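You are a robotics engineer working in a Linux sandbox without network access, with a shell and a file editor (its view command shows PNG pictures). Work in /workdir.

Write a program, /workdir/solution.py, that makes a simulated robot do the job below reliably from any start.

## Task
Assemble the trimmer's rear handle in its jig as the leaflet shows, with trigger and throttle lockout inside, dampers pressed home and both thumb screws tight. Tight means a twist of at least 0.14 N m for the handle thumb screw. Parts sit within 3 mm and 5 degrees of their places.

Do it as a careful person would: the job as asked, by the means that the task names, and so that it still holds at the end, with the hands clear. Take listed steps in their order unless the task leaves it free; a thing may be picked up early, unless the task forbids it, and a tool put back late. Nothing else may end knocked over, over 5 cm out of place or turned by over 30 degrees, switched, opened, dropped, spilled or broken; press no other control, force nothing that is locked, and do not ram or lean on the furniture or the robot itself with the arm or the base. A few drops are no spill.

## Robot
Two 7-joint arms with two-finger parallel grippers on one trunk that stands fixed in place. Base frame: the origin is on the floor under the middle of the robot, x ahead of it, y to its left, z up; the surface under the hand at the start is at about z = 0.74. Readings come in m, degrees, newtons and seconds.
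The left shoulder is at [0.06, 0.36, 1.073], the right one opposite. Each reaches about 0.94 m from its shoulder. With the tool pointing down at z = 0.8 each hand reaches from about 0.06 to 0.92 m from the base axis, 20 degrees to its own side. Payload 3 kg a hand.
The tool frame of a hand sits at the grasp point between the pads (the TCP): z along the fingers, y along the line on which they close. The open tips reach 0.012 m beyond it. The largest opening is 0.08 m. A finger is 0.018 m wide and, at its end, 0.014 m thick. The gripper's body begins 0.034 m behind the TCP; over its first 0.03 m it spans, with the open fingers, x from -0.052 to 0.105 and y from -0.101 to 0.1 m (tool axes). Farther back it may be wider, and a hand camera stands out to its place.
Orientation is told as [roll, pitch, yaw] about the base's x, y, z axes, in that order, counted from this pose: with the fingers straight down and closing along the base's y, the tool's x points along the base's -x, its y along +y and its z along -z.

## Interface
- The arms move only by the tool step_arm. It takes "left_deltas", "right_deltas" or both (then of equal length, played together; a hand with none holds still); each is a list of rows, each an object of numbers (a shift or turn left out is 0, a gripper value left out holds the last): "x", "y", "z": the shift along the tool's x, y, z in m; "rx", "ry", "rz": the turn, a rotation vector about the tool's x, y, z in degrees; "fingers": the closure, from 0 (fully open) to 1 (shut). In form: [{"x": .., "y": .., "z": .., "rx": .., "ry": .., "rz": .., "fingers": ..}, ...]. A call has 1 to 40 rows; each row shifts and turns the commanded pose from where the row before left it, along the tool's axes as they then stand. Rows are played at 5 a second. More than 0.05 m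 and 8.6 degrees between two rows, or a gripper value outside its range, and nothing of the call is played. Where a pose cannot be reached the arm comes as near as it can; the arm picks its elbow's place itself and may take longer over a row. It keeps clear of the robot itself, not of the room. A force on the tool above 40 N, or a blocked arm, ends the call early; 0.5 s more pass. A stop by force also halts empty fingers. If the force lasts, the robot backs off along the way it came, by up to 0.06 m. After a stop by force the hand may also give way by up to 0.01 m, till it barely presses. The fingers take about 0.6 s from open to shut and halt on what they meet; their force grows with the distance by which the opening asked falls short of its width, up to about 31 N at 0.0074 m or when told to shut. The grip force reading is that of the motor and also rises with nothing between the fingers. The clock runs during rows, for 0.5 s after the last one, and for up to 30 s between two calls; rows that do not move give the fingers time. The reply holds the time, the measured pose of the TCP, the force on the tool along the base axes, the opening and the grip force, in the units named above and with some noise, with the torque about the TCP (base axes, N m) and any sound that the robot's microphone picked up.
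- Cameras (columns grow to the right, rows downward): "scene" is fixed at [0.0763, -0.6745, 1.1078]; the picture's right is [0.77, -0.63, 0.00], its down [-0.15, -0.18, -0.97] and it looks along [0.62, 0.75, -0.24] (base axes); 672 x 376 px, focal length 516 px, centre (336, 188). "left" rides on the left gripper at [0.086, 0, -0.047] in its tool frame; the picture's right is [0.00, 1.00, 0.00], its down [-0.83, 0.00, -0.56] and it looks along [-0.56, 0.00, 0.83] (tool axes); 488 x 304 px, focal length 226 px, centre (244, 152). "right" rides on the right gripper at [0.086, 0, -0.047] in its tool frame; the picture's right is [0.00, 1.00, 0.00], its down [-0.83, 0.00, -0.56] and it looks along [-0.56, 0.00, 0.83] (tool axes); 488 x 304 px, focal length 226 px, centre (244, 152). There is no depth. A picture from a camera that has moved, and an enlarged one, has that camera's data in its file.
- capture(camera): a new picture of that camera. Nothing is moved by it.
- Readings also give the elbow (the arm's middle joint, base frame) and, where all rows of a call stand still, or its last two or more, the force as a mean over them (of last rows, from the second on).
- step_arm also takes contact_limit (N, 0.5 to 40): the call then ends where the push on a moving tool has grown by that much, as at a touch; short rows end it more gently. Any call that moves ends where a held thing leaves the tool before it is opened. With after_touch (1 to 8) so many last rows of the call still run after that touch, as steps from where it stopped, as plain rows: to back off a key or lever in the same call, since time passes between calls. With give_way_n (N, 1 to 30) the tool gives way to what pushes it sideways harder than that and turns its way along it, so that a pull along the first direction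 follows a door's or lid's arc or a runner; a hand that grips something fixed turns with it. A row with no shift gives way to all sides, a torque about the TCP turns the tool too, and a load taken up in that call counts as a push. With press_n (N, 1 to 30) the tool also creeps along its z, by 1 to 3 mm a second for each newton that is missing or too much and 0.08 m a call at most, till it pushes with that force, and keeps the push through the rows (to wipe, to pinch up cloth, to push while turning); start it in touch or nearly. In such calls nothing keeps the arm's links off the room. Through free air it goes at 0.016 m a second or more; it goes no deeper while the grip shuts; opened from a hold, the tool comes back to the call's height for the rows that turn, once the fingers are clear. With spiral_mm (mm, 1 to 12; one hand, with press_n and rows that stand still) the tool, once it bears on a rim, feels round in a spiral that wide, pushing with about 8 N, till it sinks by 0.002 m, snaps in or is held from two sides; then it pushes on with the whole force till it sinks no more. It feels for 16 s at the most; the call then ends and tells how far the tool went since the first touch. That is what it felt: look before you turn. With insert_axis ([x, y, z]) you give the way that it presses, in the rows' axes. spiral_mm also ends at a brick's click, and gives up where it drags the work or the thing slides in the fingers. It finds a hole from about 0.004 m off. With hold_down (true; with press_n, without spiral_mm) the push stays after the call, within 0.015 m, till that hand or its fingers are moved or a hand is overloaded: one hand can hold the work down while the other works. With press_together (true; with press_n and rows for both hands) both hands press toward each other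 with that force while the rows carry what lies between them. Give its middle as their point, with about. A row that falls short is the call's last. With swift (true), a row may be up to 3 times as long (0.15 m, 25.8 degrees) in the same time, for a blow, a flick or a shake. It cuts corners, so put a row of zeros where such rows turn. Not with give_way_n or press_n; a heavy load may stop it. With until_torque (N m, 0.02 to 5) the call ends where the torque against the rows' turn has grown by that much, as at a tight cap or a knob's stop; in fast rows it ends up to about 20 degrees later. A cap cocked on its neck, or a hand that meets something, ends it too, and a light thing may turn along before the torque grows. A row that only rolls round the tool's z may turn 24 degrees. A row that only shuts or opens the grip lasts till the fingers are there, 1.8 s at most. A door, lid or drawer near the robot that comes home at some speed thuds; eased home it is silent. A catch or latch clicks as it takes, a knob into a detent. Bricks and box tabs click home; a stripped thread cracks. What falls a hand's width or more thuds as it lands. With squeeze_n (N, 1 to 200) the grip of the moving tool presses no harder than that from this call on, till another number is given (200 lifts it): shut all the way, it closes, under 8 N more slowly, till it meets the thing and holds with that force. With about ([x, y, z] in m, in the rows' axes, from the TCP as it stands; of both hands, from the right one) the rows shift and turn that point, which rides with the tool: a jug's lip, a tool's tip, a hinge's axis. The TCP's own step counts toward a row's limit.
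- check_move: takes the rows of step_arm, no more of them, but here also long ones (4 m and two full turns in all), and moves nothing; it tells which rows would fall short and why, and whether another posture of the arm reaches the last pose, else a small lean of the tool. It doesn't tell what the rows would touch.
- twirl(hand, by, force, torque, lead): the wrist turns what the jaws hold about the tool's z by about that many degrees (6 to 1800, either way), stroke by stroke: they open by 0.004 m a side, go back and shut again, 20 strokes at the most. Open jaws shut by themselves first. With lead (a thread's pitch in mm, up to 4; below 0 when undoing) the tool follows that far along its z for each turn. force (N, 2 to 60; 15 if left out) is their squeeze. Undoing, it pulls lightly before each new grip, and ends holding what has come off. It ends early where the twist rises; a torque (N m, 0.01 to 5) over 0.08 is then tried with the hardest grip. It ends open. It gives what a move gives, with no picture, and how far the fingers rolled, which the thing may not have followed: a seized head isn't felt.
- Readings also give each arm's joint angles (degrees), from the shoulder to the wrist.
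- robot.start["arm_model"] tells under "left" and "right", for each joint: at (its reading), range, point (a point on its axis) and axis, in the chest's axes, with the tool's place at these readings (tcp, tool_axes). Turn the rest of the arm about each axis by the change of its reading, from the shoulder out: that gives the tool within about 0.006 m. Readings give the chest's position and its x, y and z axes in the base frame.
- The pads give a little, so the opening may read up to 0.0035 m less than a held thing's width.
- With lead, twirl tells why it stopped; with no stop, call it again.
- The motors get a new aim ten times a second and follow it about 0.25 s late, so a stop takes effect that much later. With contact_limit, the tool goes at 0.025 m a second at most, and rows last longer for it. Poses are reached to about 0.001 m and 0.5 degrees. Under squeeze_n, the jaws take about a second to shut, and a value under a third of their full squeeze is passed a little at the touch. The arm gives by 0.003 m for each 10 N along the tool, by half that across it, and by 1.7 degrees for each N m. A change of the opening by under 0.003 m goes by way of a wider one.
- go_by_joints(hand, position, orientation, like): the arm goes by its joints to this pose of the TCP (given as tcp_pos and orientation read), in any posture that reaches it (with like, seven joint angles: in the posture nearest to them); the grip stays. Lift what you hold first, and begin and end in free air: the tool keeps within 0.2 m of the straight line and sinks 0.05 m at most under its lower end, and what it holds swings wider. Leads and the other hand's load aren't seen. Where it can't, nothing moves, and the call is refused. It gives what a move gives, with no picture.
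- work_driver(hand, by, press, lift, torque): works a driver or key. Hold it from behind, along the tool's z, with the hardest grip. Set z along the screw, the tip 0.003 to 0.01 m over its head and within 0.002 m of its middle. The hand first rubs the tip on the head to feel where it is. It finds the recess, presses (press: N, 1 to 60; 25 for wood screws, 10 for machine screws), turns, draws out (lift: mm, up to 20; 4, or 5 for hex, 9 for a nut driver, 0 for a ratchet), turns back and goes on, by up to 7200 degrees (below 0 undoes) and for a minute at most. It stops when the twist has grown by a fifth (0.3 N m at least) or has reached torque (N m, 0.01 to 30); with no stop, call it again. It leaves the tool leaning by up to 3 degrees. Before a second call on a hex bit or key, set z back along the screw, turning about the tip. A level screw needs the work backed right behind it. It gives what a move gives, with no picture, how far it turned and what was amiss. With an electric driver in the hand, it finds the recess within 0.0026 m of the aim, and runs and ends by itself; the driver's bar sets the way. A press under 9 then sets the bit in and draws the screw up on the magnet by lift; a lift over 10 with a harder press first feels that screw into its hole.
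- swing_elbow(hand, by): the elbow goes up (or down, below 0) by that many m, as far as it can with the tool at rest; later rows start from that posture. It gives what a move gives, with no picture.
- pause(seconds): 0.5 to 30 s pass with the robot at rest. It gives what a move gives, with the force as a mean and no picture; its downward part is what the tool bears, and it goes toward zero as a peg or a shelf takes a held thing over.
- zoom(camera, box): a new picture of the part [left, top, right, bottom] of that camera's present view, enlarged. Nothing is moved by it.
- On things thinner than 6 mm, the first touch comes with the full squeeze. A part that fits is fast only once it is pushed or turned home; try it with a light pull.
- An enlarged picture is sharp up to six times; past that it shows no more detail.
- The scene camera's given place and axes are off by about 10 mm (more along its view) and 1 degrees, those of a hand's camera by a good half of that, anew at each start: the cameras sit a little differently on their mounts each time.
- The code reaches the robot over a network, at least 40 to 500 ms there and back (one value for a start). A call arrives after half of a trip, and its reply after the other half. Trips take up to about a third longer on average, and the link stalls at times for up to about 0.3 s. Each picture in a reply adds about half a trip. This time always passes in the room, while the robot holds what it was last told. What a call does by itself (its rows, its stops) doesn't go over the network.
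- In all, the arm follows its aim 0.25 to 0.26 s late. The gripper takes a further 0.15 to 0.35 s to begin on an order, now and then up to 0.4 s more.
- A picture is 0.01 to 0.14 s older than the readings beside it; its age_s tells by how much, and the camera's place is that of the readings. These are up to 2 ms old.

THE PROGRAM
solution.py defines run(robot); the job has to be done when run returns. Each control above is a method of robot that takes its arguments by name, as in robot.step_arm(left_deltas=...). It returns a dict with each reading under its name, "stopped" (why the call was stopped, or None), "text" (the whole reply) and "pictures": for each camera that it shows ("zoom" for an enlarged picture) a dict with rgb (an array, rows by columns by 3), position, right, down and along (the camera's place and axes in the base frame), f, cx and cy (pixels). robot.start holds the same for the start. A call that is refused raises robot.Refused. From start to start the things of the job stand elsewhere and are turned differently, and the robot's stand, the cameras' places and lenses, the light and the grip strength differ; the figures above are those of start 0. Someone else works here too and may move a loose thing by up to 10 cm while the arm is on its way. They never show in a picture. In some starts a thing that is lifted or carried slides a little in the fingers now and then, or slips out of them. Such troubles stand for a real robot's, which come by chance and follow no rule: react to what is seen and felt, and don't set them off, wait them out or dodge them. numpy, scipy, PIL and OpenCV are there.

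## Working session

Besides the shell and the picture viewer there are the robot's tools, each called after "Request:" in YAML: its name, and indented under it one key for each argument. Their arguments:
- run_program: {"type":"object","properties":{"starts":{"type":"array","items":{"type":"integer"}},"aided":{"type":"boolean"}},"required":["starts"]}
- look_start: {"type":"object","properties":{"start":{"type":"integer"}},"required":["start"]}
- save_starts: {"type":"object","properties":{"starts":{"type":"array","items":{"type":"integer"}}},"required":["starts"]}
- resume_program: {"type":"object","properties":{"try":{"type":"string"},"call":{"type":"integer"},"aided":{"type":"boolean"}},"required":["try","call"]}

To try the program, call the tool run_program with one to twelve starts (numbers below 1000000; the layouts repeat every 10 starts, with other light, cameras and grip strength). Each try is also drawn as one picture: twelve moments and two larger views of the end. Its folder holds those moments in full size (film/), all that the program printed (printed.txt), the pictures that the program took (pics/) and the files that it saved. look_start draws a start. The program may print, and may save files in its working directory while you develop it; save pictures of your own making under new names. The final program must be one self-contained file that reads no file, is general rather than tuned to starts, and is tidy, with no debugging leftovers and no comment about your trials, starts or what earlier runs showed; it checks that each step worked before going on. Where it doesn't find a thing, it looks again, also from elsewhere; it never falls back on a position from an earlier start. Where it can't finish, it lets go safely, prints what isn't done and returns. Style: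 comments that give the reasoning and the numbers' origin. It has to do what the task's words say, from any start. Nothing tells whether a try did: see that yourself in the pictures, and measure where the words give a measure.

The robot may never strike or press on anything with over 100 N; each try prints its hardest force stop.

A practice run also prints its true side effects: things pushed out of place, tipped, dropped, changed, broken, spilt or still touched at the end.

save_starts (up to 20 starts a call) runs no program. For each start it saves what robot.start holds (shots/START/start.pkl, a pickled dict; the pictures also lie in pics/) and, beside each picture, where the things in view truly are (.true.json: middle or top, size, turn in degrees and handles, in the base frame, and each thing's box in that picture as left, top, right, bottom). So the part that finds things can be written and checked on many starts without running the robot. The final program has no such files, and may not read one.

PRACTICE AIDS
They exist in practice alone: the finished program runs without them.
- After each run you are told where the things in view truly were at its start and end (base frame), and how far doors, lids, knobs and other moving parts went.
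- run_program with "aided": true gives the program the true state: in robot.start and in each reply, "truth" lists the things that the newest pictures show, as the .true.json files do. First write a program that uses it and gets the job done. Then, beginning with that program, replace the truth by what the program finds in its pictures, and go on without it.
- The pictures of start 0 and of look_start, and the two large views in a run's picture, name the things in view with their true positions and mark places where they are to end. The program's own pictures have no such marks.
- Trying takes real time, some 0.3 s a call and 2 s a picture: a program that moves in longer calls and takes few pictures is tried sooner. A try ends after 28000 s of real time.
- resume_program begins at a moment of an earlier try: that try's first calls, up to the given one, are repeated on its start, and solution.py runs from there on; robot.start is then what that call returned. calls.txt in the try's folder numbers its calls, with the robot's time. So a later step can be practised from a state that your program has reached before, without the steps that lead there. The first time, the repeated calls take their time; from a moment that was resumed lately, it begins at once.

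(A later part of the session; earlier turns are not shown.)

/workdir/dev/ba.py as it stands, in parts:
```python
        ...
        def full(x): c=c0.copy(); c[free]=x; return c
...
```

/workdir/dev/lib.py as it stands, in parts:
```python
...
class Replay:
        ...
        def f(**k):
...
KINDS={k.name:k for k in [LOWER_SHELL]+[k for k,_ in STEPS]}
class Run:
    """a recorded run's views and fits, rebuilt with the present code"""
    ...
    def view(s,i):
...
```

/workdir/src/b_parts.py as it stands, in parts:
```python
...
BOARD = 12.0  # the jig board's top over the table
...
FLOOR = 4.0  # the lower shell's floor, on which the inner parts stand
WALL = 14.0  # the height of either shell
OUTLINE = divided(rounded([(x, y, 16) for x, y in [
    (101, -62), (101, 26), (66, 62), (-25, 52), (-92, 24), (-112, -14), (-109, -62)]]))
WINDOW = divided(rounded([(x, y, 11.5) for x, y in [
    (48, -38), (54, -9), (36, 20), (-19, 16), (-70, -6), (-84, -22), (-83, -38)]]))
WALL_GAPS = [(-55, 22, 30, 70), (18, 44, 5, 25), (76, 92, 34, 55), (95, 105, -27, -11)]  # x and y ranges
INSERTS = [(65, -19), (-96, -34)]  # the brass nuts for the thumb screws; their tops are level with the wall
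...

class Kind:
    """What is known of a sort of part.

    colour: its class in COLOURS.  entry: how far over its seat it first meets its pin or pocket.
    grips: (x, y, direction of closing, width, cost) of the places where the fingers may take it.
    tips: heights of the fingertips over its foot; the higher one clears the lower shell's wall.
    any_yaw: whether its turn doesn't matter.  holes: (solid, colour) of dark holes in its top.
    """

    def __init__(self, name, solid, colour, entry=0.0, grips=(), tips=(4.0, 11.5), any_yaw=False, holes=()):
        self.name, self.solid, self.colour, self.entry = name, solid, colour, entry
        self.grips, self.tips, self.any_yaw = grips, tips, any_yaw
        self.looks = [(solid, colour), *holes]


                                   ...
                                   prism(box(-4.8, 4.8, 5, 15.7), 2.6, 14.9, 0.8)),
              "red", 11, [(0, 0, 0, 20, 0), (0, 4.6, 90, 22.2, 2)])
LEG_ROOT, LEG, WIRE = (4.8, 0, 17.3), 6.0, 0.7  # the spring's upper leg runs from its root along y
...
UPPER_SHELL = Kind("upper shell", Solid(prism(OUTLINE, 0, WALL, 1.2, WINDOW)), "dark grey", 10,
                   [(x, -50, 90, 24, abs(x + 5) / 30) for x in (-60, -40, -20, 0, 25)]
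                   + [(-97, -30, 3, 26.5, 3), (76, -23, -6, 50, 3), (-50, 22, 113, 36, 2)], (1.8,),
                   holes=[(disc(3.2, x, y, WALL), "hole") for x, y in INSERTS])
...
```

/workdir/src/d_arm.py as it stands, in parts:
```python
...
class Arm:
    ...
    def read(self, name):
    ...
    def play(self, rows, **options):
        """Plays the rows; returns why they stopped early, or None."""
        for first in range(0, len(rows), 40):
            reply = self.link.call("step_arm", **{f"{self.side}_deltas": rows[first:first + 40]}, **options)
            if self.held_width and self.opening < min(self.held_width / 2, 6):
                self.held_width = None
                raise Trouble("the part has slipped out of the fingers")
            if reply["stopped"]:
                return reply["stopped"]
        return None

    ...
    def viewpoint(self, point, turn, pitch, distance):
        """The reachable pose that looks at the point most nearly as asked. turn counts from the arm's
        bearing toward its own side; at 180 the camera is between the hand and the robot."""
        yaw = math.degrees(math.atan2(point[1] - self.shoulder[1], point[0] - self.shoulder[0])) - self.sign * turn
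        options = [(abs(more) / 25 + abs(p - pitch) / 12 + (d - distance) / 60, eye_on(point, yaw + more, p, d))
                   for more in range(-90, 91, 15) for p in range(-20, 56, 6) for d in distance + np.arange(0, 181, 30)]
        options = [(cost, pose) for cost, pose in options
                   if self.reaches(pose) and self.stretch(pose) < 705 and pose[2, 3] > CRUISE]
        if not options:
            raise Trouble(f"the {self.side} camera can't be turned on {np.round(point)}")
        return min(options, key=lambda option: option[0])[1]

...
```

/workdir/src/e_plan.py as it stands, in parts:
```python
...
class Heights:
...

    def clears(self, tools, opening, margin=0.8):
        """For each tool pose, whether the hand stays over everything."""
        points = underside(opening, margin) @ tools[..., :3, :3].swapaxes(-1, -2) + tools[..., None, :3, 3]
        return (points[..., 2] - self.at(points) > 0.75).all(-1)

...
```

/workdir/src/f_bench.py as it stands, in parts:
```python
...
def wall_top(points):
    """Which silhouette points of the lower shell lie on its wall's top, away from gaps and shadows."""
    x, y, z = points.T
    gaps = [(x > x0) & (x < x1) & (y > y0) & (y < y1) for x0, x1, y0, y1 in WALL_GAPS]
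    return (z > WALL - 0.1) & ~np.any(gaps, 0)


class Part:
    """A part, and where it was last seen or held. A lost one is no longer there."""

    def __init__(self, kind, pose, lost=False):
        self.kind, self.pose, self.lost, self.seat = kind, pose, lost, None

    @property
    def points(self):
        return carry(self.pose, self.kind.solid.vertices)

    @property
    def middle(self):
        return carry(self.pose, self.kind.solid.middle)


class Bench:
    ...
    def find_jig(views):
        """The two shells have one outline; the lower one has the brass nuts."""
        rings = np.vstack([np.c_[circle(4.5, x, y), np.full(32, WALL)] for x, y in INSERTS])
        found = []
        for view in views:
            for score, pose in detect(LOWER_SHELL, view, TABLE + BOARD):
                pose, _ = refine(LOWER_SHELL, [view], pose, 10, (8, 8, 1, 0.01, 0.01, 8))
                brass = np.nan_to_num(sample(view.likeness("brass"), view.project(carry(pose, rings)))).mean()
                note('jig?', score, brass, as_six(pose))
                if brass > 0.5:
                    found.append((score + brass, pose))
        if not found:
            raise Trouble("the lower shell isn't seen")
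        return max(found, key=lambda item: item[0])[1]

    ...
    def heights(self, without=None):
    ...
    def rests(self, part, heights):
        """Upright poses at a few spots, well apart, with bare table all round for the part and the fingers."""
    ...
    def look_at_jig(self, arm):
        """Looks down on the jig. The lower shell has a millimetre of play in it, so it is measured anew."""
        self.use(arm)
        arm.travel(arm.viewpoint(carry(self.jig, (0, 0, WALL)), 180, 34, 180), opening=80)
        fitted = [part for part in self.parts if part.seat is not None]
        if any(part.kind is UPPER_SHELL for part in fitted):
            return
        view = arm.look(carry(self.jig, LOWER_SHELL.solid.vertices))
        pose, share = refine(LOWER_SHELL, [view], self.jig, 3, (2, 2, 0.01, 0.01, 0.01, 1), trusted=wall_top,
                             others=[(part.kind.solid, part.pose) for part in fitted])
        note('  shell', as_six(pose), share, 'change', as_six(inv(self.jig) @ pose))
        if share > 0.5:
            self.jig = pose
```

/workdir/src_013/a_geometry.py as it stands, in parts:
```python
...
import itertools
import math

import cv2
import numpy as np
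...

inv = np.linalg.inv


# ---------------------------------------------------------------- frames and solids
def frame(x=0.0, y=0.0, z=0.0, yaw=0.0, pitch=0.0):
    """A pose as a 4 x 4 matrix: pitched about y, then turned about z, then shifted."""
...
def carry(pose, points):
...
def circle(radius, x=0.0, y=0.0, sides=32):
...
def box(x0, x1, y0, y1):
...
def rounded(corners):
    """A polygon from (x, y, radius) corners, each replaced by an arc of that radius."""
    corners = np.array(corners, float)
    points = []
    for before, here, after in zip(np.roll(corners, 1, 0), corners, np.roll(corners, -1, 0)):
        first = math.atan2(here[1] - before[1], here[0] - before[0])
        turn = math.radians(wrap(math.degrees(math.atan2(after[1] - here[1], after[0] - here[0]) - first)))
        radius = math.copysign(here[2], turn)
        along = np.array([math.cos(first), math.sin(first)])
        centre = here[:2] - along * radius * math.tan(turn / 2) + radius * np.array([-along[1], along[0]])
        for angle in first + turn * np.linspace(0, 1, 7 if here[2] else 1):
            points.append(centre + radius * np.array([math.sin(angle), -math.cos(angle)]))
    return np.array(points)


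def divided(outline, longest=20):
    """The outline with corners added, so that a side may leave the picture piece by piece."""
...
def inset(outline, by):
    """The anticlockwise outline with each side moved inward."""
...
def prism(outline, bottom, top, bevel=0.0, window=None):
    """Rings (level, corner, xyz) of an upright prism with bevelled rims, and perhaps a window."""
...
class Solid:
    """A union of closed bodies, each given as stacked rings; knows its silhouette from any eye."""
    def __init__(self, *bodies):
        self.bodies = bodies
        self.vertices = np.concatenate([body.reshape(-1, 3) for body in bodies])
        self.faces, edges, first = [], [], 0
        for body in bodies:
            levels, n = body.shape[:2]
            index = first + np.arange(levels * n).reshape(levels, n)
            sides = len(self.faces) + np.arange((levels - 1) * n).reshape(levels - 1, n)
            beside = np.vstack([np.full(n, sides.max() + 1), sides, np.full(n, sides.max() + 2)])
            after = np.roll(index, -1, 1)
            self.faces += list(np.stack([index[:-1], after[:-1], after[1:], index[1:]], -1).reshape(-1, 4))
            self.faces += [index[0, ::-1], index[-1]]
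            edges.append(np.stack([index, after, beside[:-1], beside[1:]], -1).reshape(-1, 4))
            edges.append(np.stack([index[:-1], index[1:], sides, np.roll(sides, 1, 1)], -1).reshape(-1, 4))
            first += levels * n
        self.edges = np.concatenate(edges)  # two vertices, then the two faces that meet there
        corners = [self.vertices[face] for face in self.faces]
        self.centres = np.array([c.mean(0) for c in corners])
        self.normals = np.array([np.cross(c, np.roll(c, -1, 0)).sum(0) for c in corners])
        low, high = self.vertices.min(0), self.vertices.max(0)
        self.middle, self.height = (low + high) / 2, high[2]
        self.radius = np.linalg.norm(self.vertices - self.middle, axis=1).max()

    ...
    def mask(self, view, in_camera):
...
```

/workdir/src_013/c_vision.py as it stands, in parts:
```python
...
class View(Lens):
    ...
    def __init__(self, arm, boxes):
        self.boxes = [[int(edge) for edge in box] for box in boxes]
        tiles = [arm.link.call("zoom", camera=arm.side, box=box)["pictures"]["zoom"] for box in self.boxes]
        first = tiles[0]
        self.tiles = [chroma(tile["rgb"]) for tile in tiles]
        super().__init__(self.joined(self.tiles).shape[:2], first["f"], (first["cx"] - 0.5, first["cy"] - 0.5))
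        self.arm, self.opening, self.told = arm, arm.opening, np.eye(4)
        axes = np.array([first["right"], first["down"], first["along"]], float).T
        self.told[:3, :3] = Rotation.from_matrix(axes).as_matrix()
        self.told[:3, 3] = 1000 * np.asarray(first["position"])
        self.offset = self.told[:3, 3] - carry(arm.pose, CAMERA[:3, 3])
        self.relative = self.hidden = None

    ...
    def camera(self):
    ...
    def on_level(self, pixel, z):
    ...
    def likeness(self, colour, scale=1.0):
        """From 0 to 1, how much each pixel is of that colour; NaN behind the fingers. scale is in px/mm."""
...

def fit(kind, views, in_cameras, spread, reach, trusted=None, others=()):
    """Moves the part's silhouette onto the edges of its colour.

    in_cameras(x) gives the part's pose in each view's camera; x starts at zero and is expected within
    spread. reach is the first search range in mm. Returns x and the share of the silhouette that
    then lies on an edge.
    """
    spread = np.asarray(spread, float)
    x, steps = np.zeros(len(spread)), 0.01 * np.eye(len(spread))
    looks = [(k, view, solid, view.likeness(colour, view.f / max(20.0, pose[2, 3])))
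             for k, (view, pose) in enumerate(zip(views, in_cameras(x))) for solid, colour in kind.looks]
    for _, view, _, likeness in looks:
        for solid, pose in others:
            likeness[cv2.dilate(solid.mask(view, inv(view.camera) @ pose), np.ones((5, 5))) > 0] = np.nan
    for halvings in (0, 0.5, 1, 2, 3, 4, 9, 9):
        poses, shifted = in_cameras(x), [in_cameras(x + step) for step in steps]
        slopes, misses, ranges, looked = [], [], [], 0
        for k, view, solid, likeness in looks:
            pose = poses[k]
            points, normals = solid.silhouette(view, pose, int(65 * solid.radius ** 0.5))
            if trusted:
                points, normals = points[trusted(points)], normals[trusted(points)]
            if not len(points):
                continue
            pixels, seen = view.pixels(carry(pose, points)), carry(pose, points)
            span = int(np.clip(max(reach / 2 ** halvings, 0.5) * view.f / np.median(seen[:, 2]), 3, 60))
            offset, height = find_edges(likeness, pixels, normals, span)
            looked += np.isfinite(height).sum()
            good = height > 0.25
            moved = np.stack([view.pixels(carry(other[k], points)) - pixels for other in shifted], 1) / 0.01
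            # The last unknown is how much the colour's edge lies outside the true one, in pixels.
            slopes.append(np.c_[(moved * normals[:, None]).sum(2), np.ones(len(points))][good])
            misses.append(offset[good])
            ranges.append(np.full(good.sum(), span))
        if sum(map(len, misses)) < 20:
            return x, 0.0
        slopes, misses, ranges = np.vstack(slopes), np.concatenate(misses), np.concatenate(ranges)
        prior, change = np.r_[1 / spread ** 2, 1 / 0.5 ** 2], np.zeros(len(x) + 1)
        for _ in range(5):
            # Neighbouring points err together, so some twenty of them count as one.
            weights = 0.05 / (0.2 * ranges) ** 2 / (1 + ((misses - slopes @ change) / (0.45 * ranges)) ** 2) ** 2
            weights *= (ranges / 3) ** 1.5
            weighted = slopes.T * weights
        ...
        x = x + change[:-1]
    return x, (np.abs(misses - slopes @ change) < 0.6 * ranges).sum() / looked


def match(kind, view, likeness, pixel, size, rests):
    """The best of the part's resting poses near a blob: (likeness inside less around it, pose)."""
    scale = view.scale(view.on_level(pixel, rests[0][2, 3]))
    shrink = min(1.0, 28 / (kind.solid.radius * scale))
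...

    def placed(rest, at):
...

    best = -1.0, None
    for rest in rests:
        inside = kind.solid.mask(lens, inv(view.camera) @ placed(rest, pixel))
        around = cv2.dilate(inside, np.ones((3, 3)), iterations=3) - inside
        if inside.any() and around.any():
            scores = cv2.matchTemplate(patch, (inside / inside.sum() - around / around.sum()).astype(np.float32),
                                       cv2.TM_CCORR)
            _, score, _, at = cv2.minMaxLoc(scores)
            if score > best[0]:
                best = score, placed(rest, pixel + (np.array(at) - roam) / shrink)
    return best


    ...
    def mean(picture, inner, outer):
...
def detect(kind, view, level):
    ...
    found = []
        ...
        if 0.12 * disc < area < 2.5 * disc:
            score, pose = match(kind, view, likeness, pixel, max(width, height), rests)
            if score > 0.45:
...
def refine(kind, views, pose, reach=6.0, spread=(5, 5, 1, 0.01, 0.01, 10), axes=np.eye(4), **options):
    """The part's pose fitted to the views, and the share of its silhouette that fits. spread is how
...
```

View /workdir/pics/a.png

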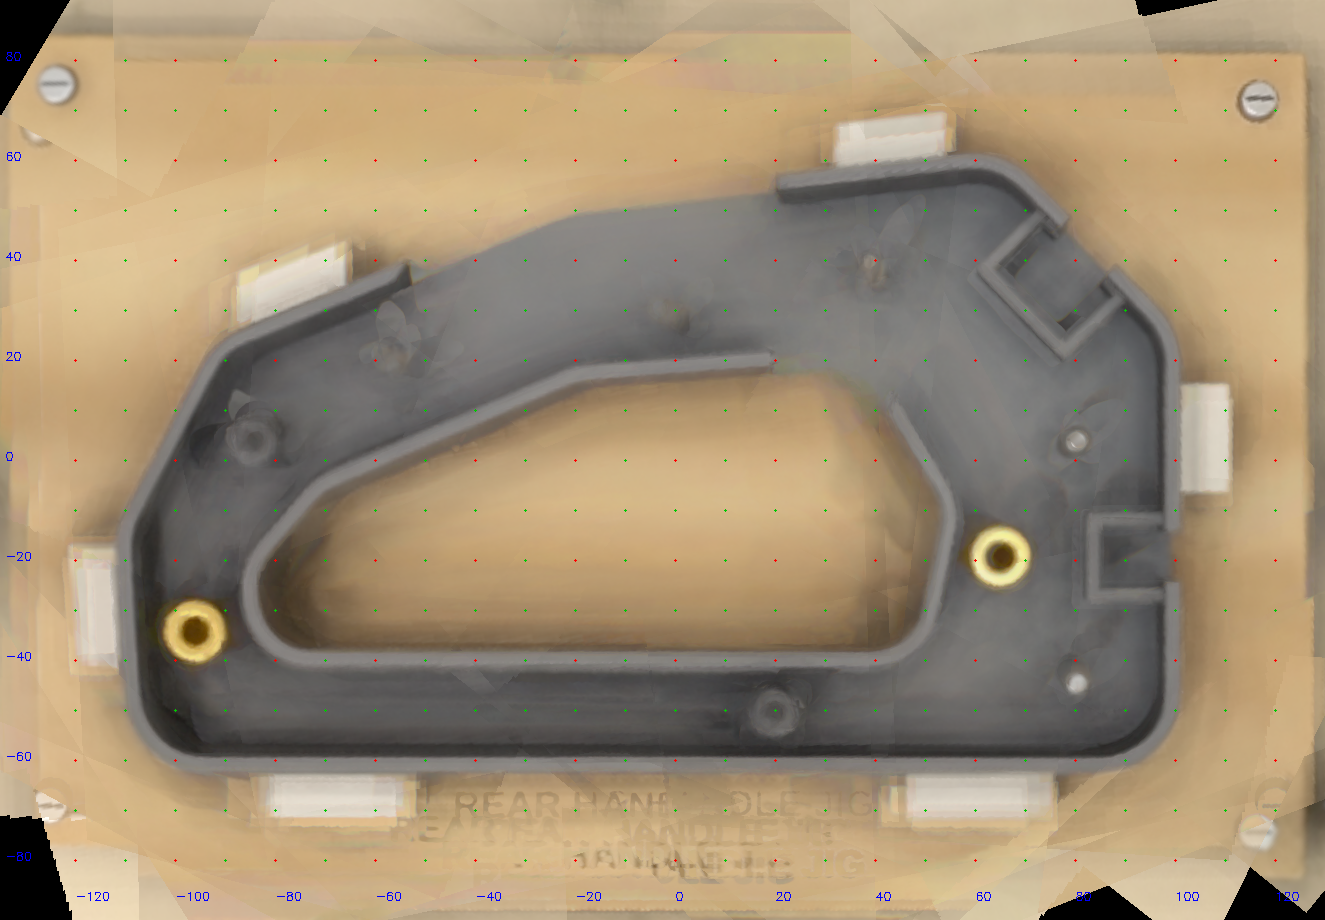

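```bash
cd /workdir; python3 - <<'E'
def sub(p,*pairs):
    s=open(p).read()
    for a,b in zip(pairs[::2],pairs[1::2]):
        assert s.count(a)==1,(p,a,s.count(a))
        s=s.replace(a,b)
    open(p,'w').write(s)
open('dev/edit.py','w').write('''def sub(p,*pairs):
    p='/workdir/src/'+p if '/' not in p else p
    s=open(p).read()
    for a,b in zip(pairs[::2],pairs[1::2]):
        assert s.count(a)==1,(p,a,s.count(a))
        s=s.replace(a,b)
    open(p,'w').write(s)
def between(p,a,b,new):
    p='/workdir/src/'+p
    s=open(p).read(); assert s.count(a)==1,(a,s.count(a)); i=s.index(a); j=s.index(b,i) if b else len(s)
    open(p,'w').write(s[:i]+new+s[j:])
''')
E
cd dev; python3 - <<'E'
from edit import *
between('b_parts.py','WALL_GAPS =','class Kind:','''WALL_GAPS = [(-55, 20, 30, 70), (19, 44, 5, 25), (77, 89, 35, 55), (95, 105, -25, -13)]  # x and y ranges
INSERTS = [(65, -19), (-96, -34)]  # the brass nuts for the thumb screws; their tops are level with the wall
PINS = [(80, 4), (80, -43), (0, 29), (40, 38), (-56, 20), (20, -50), (-84.5, 4.5)]
PIN_TOP = 23.0
# The shell's two pockets and the jig's six stops: x, y, yaw, length, width and top.
BLOCKS = [(91.5, -19, 0, 18, 18, WALL), (75, 35.5, -45.8, 26, 18, WALL), (43, 64, 6, 24, 10, 11), (-76, 35, 23, 24, 10, 11),
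          (-116, -29, 93, 24, 10, 11), (-68, -67, 0, 28, 10, 11), (60, -67, 0, 28, 10, 11), (106, 4.5, 90, 22, 10, 11)]


def in_gap(points):
    x, y = points[..., 0], points[..., 1]
    return np.any([(x > x0) & (x < x1) & (y > y0) & (y < y1) for x0, x1, y0, y1 in WALL_GAPS], 0)


def wall(outline):
    """Pieces of the 3 mm wall that runs inside an outline."""
    outer = divided(outline, 5)
    inner = inset(outer, 3)
    pieces = np.stack([outer, np.roll(outer, -1, 0), np.roll(inner, -1, 0), inner], 1)
    return [prism(piece, 0, WALL) for piece in pieces[~in_gap(pieces.mean(1))]]


JIG = Solid(prism(box(-130, 125, -88, 88), -BOARD, 0), prism(OUTLINE, 0, FLOOR, window=WINDOW),
            *wall(OUTLINE), *wall(inset(WINDOW, -3)),
            *[prism(circle(6, x, y, 12), 0, WALL) for x, y in INSERTS],
            *[prism(circle(2.7, x, y, 8), 0, PIN_TOP) for x, y in PINS],
            *[carry(frame(x, y, 0, yaw), prism(box(-a / 2, a / 2, -b / 2, b / 2), 0, top)) for x, y, yaw, a, b, top in BLOCKS])


''')
sub('b_parts.py','''"red", 11, [(0, 0, 0, 20, 0), (0, 4.6, 90, 22.2, 2)])''','''"red", 11, [(0, 0, 0, 20, 0), (0, 4.6, 90, 22.2, 6)])''')
sub('c_vision.py',
'def fit(kind, views, in_cameras, spread, reach, trusted=None, others=()):','def fit(kind, views, in_cameras, spread, reach, trusted=None, heights=None):',
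'''    spread. reach is the first search range in mm. Returns x and the share of the silhouette that
    then lies on an edge.
''','''    spread. reach is the first search range in mm. Points that aren't trusted, or that the heights hide,
    are left out. Returns x and the share of the silhouette that then lies on an edge in the worst view.
''',
'''    for _, view, _, likeness in looks:
        for solid, pose in others:
            likeness[cv2.dilate(solid.mask(view, inv(view.camera) @ pose), np.ones((5, 5))) > 0] = np.nan
''','',
'slopes, misses, ranges, looked = [], [], [], 0','slopes, misses, ranges, owners, looked = [], [], [], [], np.zeros(len(views))',
'''            if trusted:
                points, normals = points[trusted(points)], normals[trusted(points)]
''','''            keep = trusted(points) if trusted else np.ones(len(points), bool)
            if heights:
                keep &= heights.in_sight(carry(view.camera @ pose, points), view.camera[:3, 3])
            points, normals = points[keep], normals[keep]
''',
'looked += np.isfinite(height).sum()','looked[k] += np.isfinite(height).sum()',
'''            ranges.append(np.full(good.sum(), span))
''','''            ranges.append(np.full(good.sum(), span))
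            owners += [k] * good.sum()
''',
'''    return x, (np.abs(misses - slopes @ change) < 0.6 * ranges).sum() / looked
''','''    fitting = np.bincount(owners, np.abs(misses - slopes @ change) < 0.6 * ranges, len(views))
    return x, (fitting / np.maximum(looked, 1))[looked >= 0.1 * looked.max()].min()
''',
'''    """The best of the part's resting poses near a blob: (likeness inside less around it, pose)."""
    scale = view.scale(view.on_level(pixel, rests[0][2, 3]))''','''    """Each of the poses, shifted on its level to where it best fits a blob of that size near the pixel,
    as (likeness inside less around it, pose)."""
    scale = view.scale(view.on_level(pixel, carry(rests[0], kind.solid.middle)[2]))''',
'''    best = -1.0, None
    for rest in rests:
        inside = kind.solid.mask(lens, inv(view.camera) @ placed(rest, pixel))
        around = cv2.dilate(inside, np.ones((3, 3)), iterations=3) - inside
        if inside.any() and around.any():
            scores = cv2.matchTemplate(patch, (inside / inside.sum() - around / around.sum()).astype(np.float32),
                                       cv2.TM_CCORR)
            _, score, _, at = cv2.minMaxLoc(scores)
            if score > best[0]:
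                best = score, placed(rest, pixel + (np.array(at) - roam) / shrink)
    return best
''','''    matches, to_camera = [], inv(view.camera)
    for rest in rests:
        inside = kind.solid.mask(lens, to_camera @ placed(rest, pixel))
        around = cv2.dilate(inside, np.ones((3, 3)), iterations=3) - inside
        template = inside / max(1, inside.sum()) - around / max(1, around.sum())
        _, score, _, at = cv2.minMaxLoc(cv2.matchTemplate(patch, template.astype(np.float32), cv2.TM_CCORR))
        matches.append((score, placed(rest, pixel + (np.array(at) - roam) / shrink)))
    return matches
''',
'score, pose = match(kind, view, likeness, pixel, max(width, height), rests)','score, pose = max(match(kind, view, likeness, pixel, max(width, height), rests), key=first)',
)
sub('a_geometry.py','inv = np.linalg.inv\n','inv = np.linalg.inv\nfirst = operator.itemgetter(0)\n','import math\n','import math\nimport operator\n',
'self.faces, edges, first = [], [], 0','self.faces, edges, start = [], [], 0','index = first + np','index = start + np','first += levels * n','start += levels * n',
'        first = math.atan2','        heading = math.atan2','after[0] - here[0]) - first)))','after[0] - here[0]) - heading)))','[math.cos(first), math.sin(first)]','[math.cos(heading), math.sin(heading)]','in first + turn','in heading + turn')
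sub('c_vision.py','        first = tiles[0]\n','        told = tiles[0]\n','first["f"], (first["cx"] - 0.5, first["cy"] - 0.5)','told["f"], (told["cx"] - 0.5, told["cy"] - 0.5)',
'[first["right"], first["down"], first["along"]]','[told["right"], told["down"], told["along"]]','first["position"]','told["position"]')
sub('d_arm.py','''        for first in range(0, len(rows), 40):''','''        for start in range(0, len(rows), 40):''','rows[first:first + 40]','rows[start:start + 40]','key=lambda option: option[0]','key=first')
sub('e_plan.py','''    def clears(self''','''    def in_sight(self, points, eye):
        """Which points the eye sees over everything."""
        way = (eye - points) / (eye[2] - points[:, 2:])
        along = points[:, None] + np.arange(1.5, 30)[:, None] * way[:, None]
        return (along[..., 2] > self.at(along)).all(1)

    def clears(self''')
between('f_bench.py','    x, y, z = points.T','\n\nclass Part','''    return (points[:, 2] > WALL - 0.1) & ~in_gap(points)
''')
sub('f_bench.py','''                             others=[(part.kind.solid, part.pose) for part in fitted])''','''                             heights=self.heights())''',
'''        fitted = [part for part in self.parts if part.seat is not None]
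        if any(part.kind is UPPER_SHELL for part in fitted):
            return
''','','key=lambda item: item[0])[1]','key=first)[1]')
E
cat > t19.py <<'E'
# shares of all recorded measure fits under the present code
from lib import *
import collections
out=collections.defaultdict(list)
for run in sys.argv[1:]:
    r=Run(run)
    for name,vs,p0,a,k,(p,share),who in r.fits:
        if who=='measure':
            q,s=refine(KINDS[name],[r.view(v) for v in vs],p0,*a)
            out[name,len(vs)].append(round(float(s),2))
for k in sorted(out): print(k,out[k])
E
python3 t19.py 013_start0 013_start4 014_start5 014_start3
```

```text
('cable guide', 1) [0.95, 1.0, 0.95]
('cable guide', 2) [0.8, 0.55, 0.53]
('damper', 1) [1.0, 1.0, 1.0, 1.0, 1.0, 1.0, 0.0, 1.0, 1.0, 1.0, 1.0]
('damper', 2) [0.95, 0.57, 0.98, 0.54, 0.66, 0.0, 0.74, 0.45, 0.71]
('return spring', 1) [0.68, 0.77]
('return spring', 2) [0.43, 0.44]
('stop switch', 1) [0.7, 0.98, 0.99, 0.72, 0.71, 0.74, 0.71, 0.7, 0.74, 0.74]
('stop switch', 2) [0.68, 0.61, 0.9, 0.23, 0.21, 0.26, 0.31, 0.23, 0.21, 0.27]
('throttle lockout', 1) [0.97, 0.92]
('throttle lockout', 2) [0.94, 0.83]
('thumb screw', 1) [0.75, 0.79, 0.75, 0.81]
('thumb screw', 2) [0.68, 0.23, 0.58, 0.17]
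('trigger', 1) [1.0, 0.9]
('trigger', 2) [0.68, 0.85]
('upper shell', 1) [0.73, 0.98, 0.81]
('upper shell', 2) [0.5, 0.76, 0.57]
```

```bash
cd /workdir/dev; python3 show.py 013_start4 screw
```

```text
10
```

View /workdir/pics/a.png

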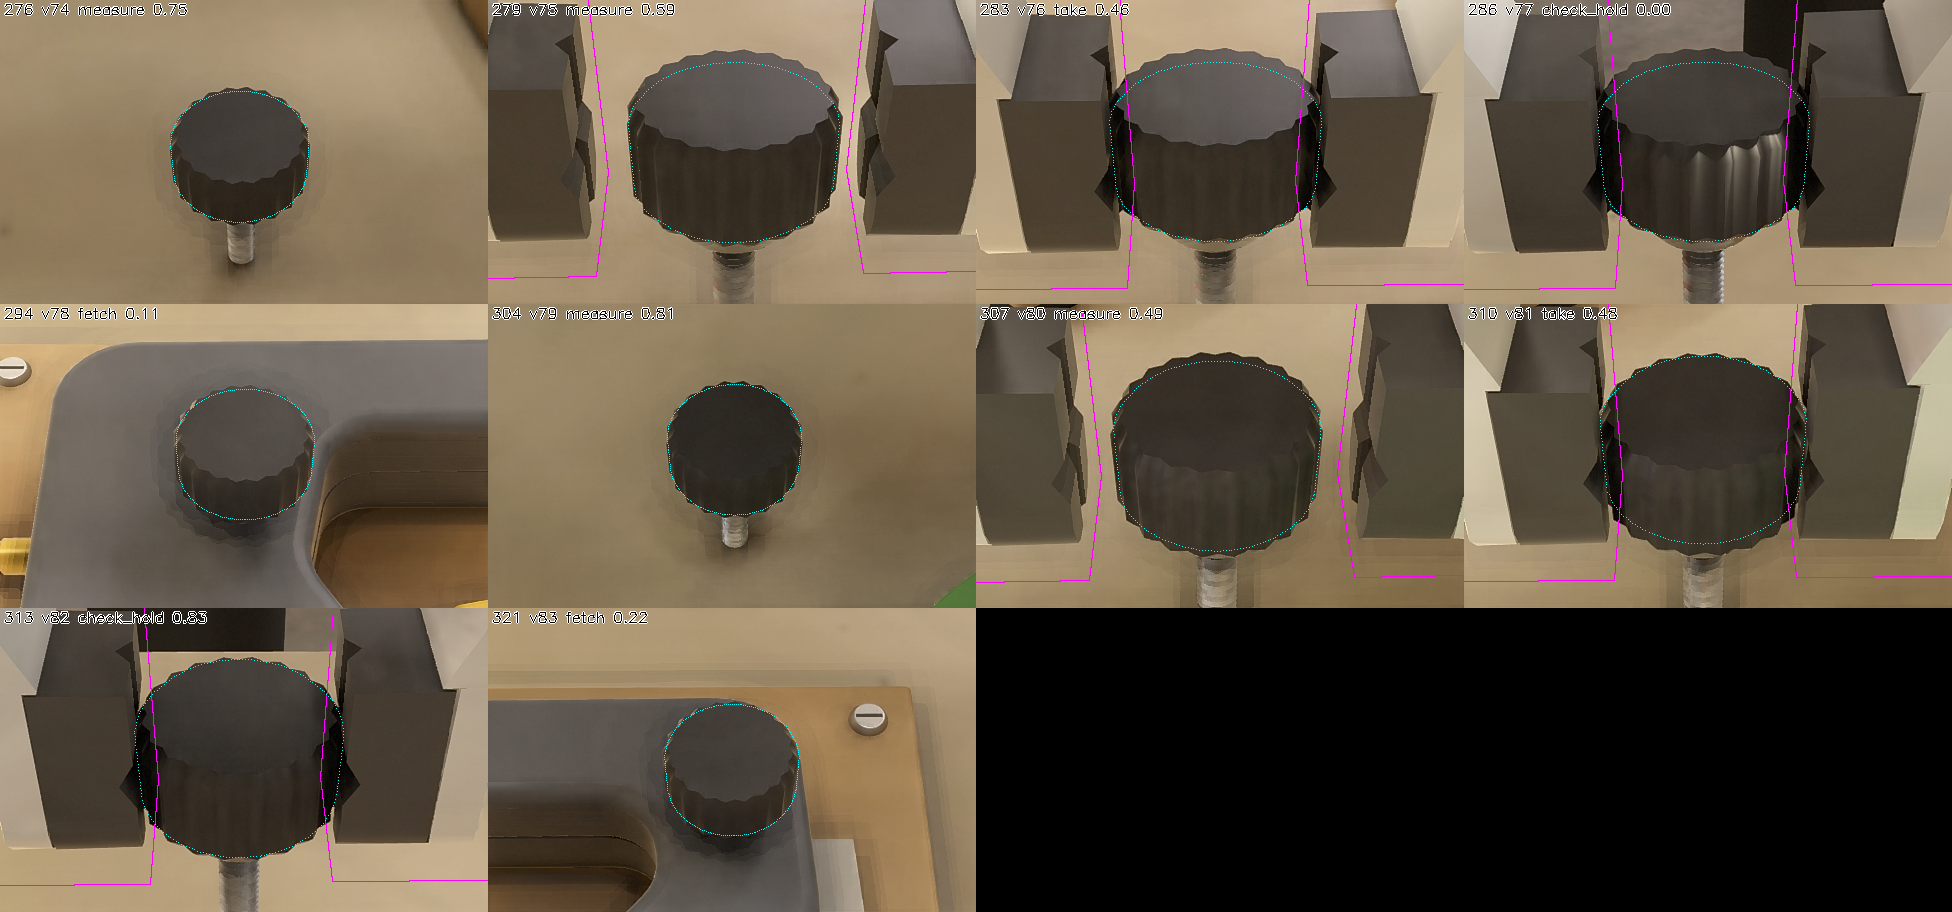

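```bash
cd /workdir/dev; cat > t20.py <<'E'
from lib import *
F=[(r,f) for r in (Run('013_start0'),Run('013_start4')) for f in r.fits if f[0]=='thumb screw' and f[-1]=='measure' and len(f[1])==2]
for rad,lo,hi,bev in [(10.9,24,34,.2),(10.7,24,34,.2),(11.1,24,34,.2),(10.9,24.3,33.7,.2),(10.9,24,33.5,.2),(10.9,24.5,34,.2),(10.9,24,34,.6)]:
    K=Kind('s',Solid(prism(circle(rad),lo,hi,bev)),'dark grey')
    o=[refine(K,[r.view(v) for v in f[1]],frame(*f[2][:2,3],740.2),2,(5,5,2,.01,.01,.01)) for r,f in F]
    print(rad,lo,hi,bev,[(round(float(p[2,3]-740.2),2),round(float(s),2)) for p,s in o])
E
python3 t20.py
```

```text
10.9 24 34 0.2 [(-2.19, 0.52), (-0.97, 0.42), (-0.87, 0.48), (-1.45, 0.3)]
10.7 24 34 0.2 [(0.09, 0.54), (-0.07, 0.37), (-0.33, 0.44), (-0.62, 0.36)]
11.1 24 34 0.2 [(-3.25, 0.49), (-1.79, 0.44), (-1.19, 0.48), (-1.84, 0.35)]
10.9 24.3 33.7 0.2 [(-1.6, 0.54), (-0.4, 0.43), (-0.27, 0.49), (-0.51, 0.35)]
10.9 24 33.5 0.2 [(-1.44, 0.54), (-0.27, 0.43), (-0.13, 0.47), (-0.52, 0.35)]
10.9 24.5 34 0.2 [(-1.9, 0.53), (-0.72, 0.43), (-0.62, 0.48), (-0.98, 0.35)]
10.9 24 34 0.6 [(-1.37, 0.55), (-0.21, 0.42), (-0.15, 0.51), (-0.23, 0.38)]
```

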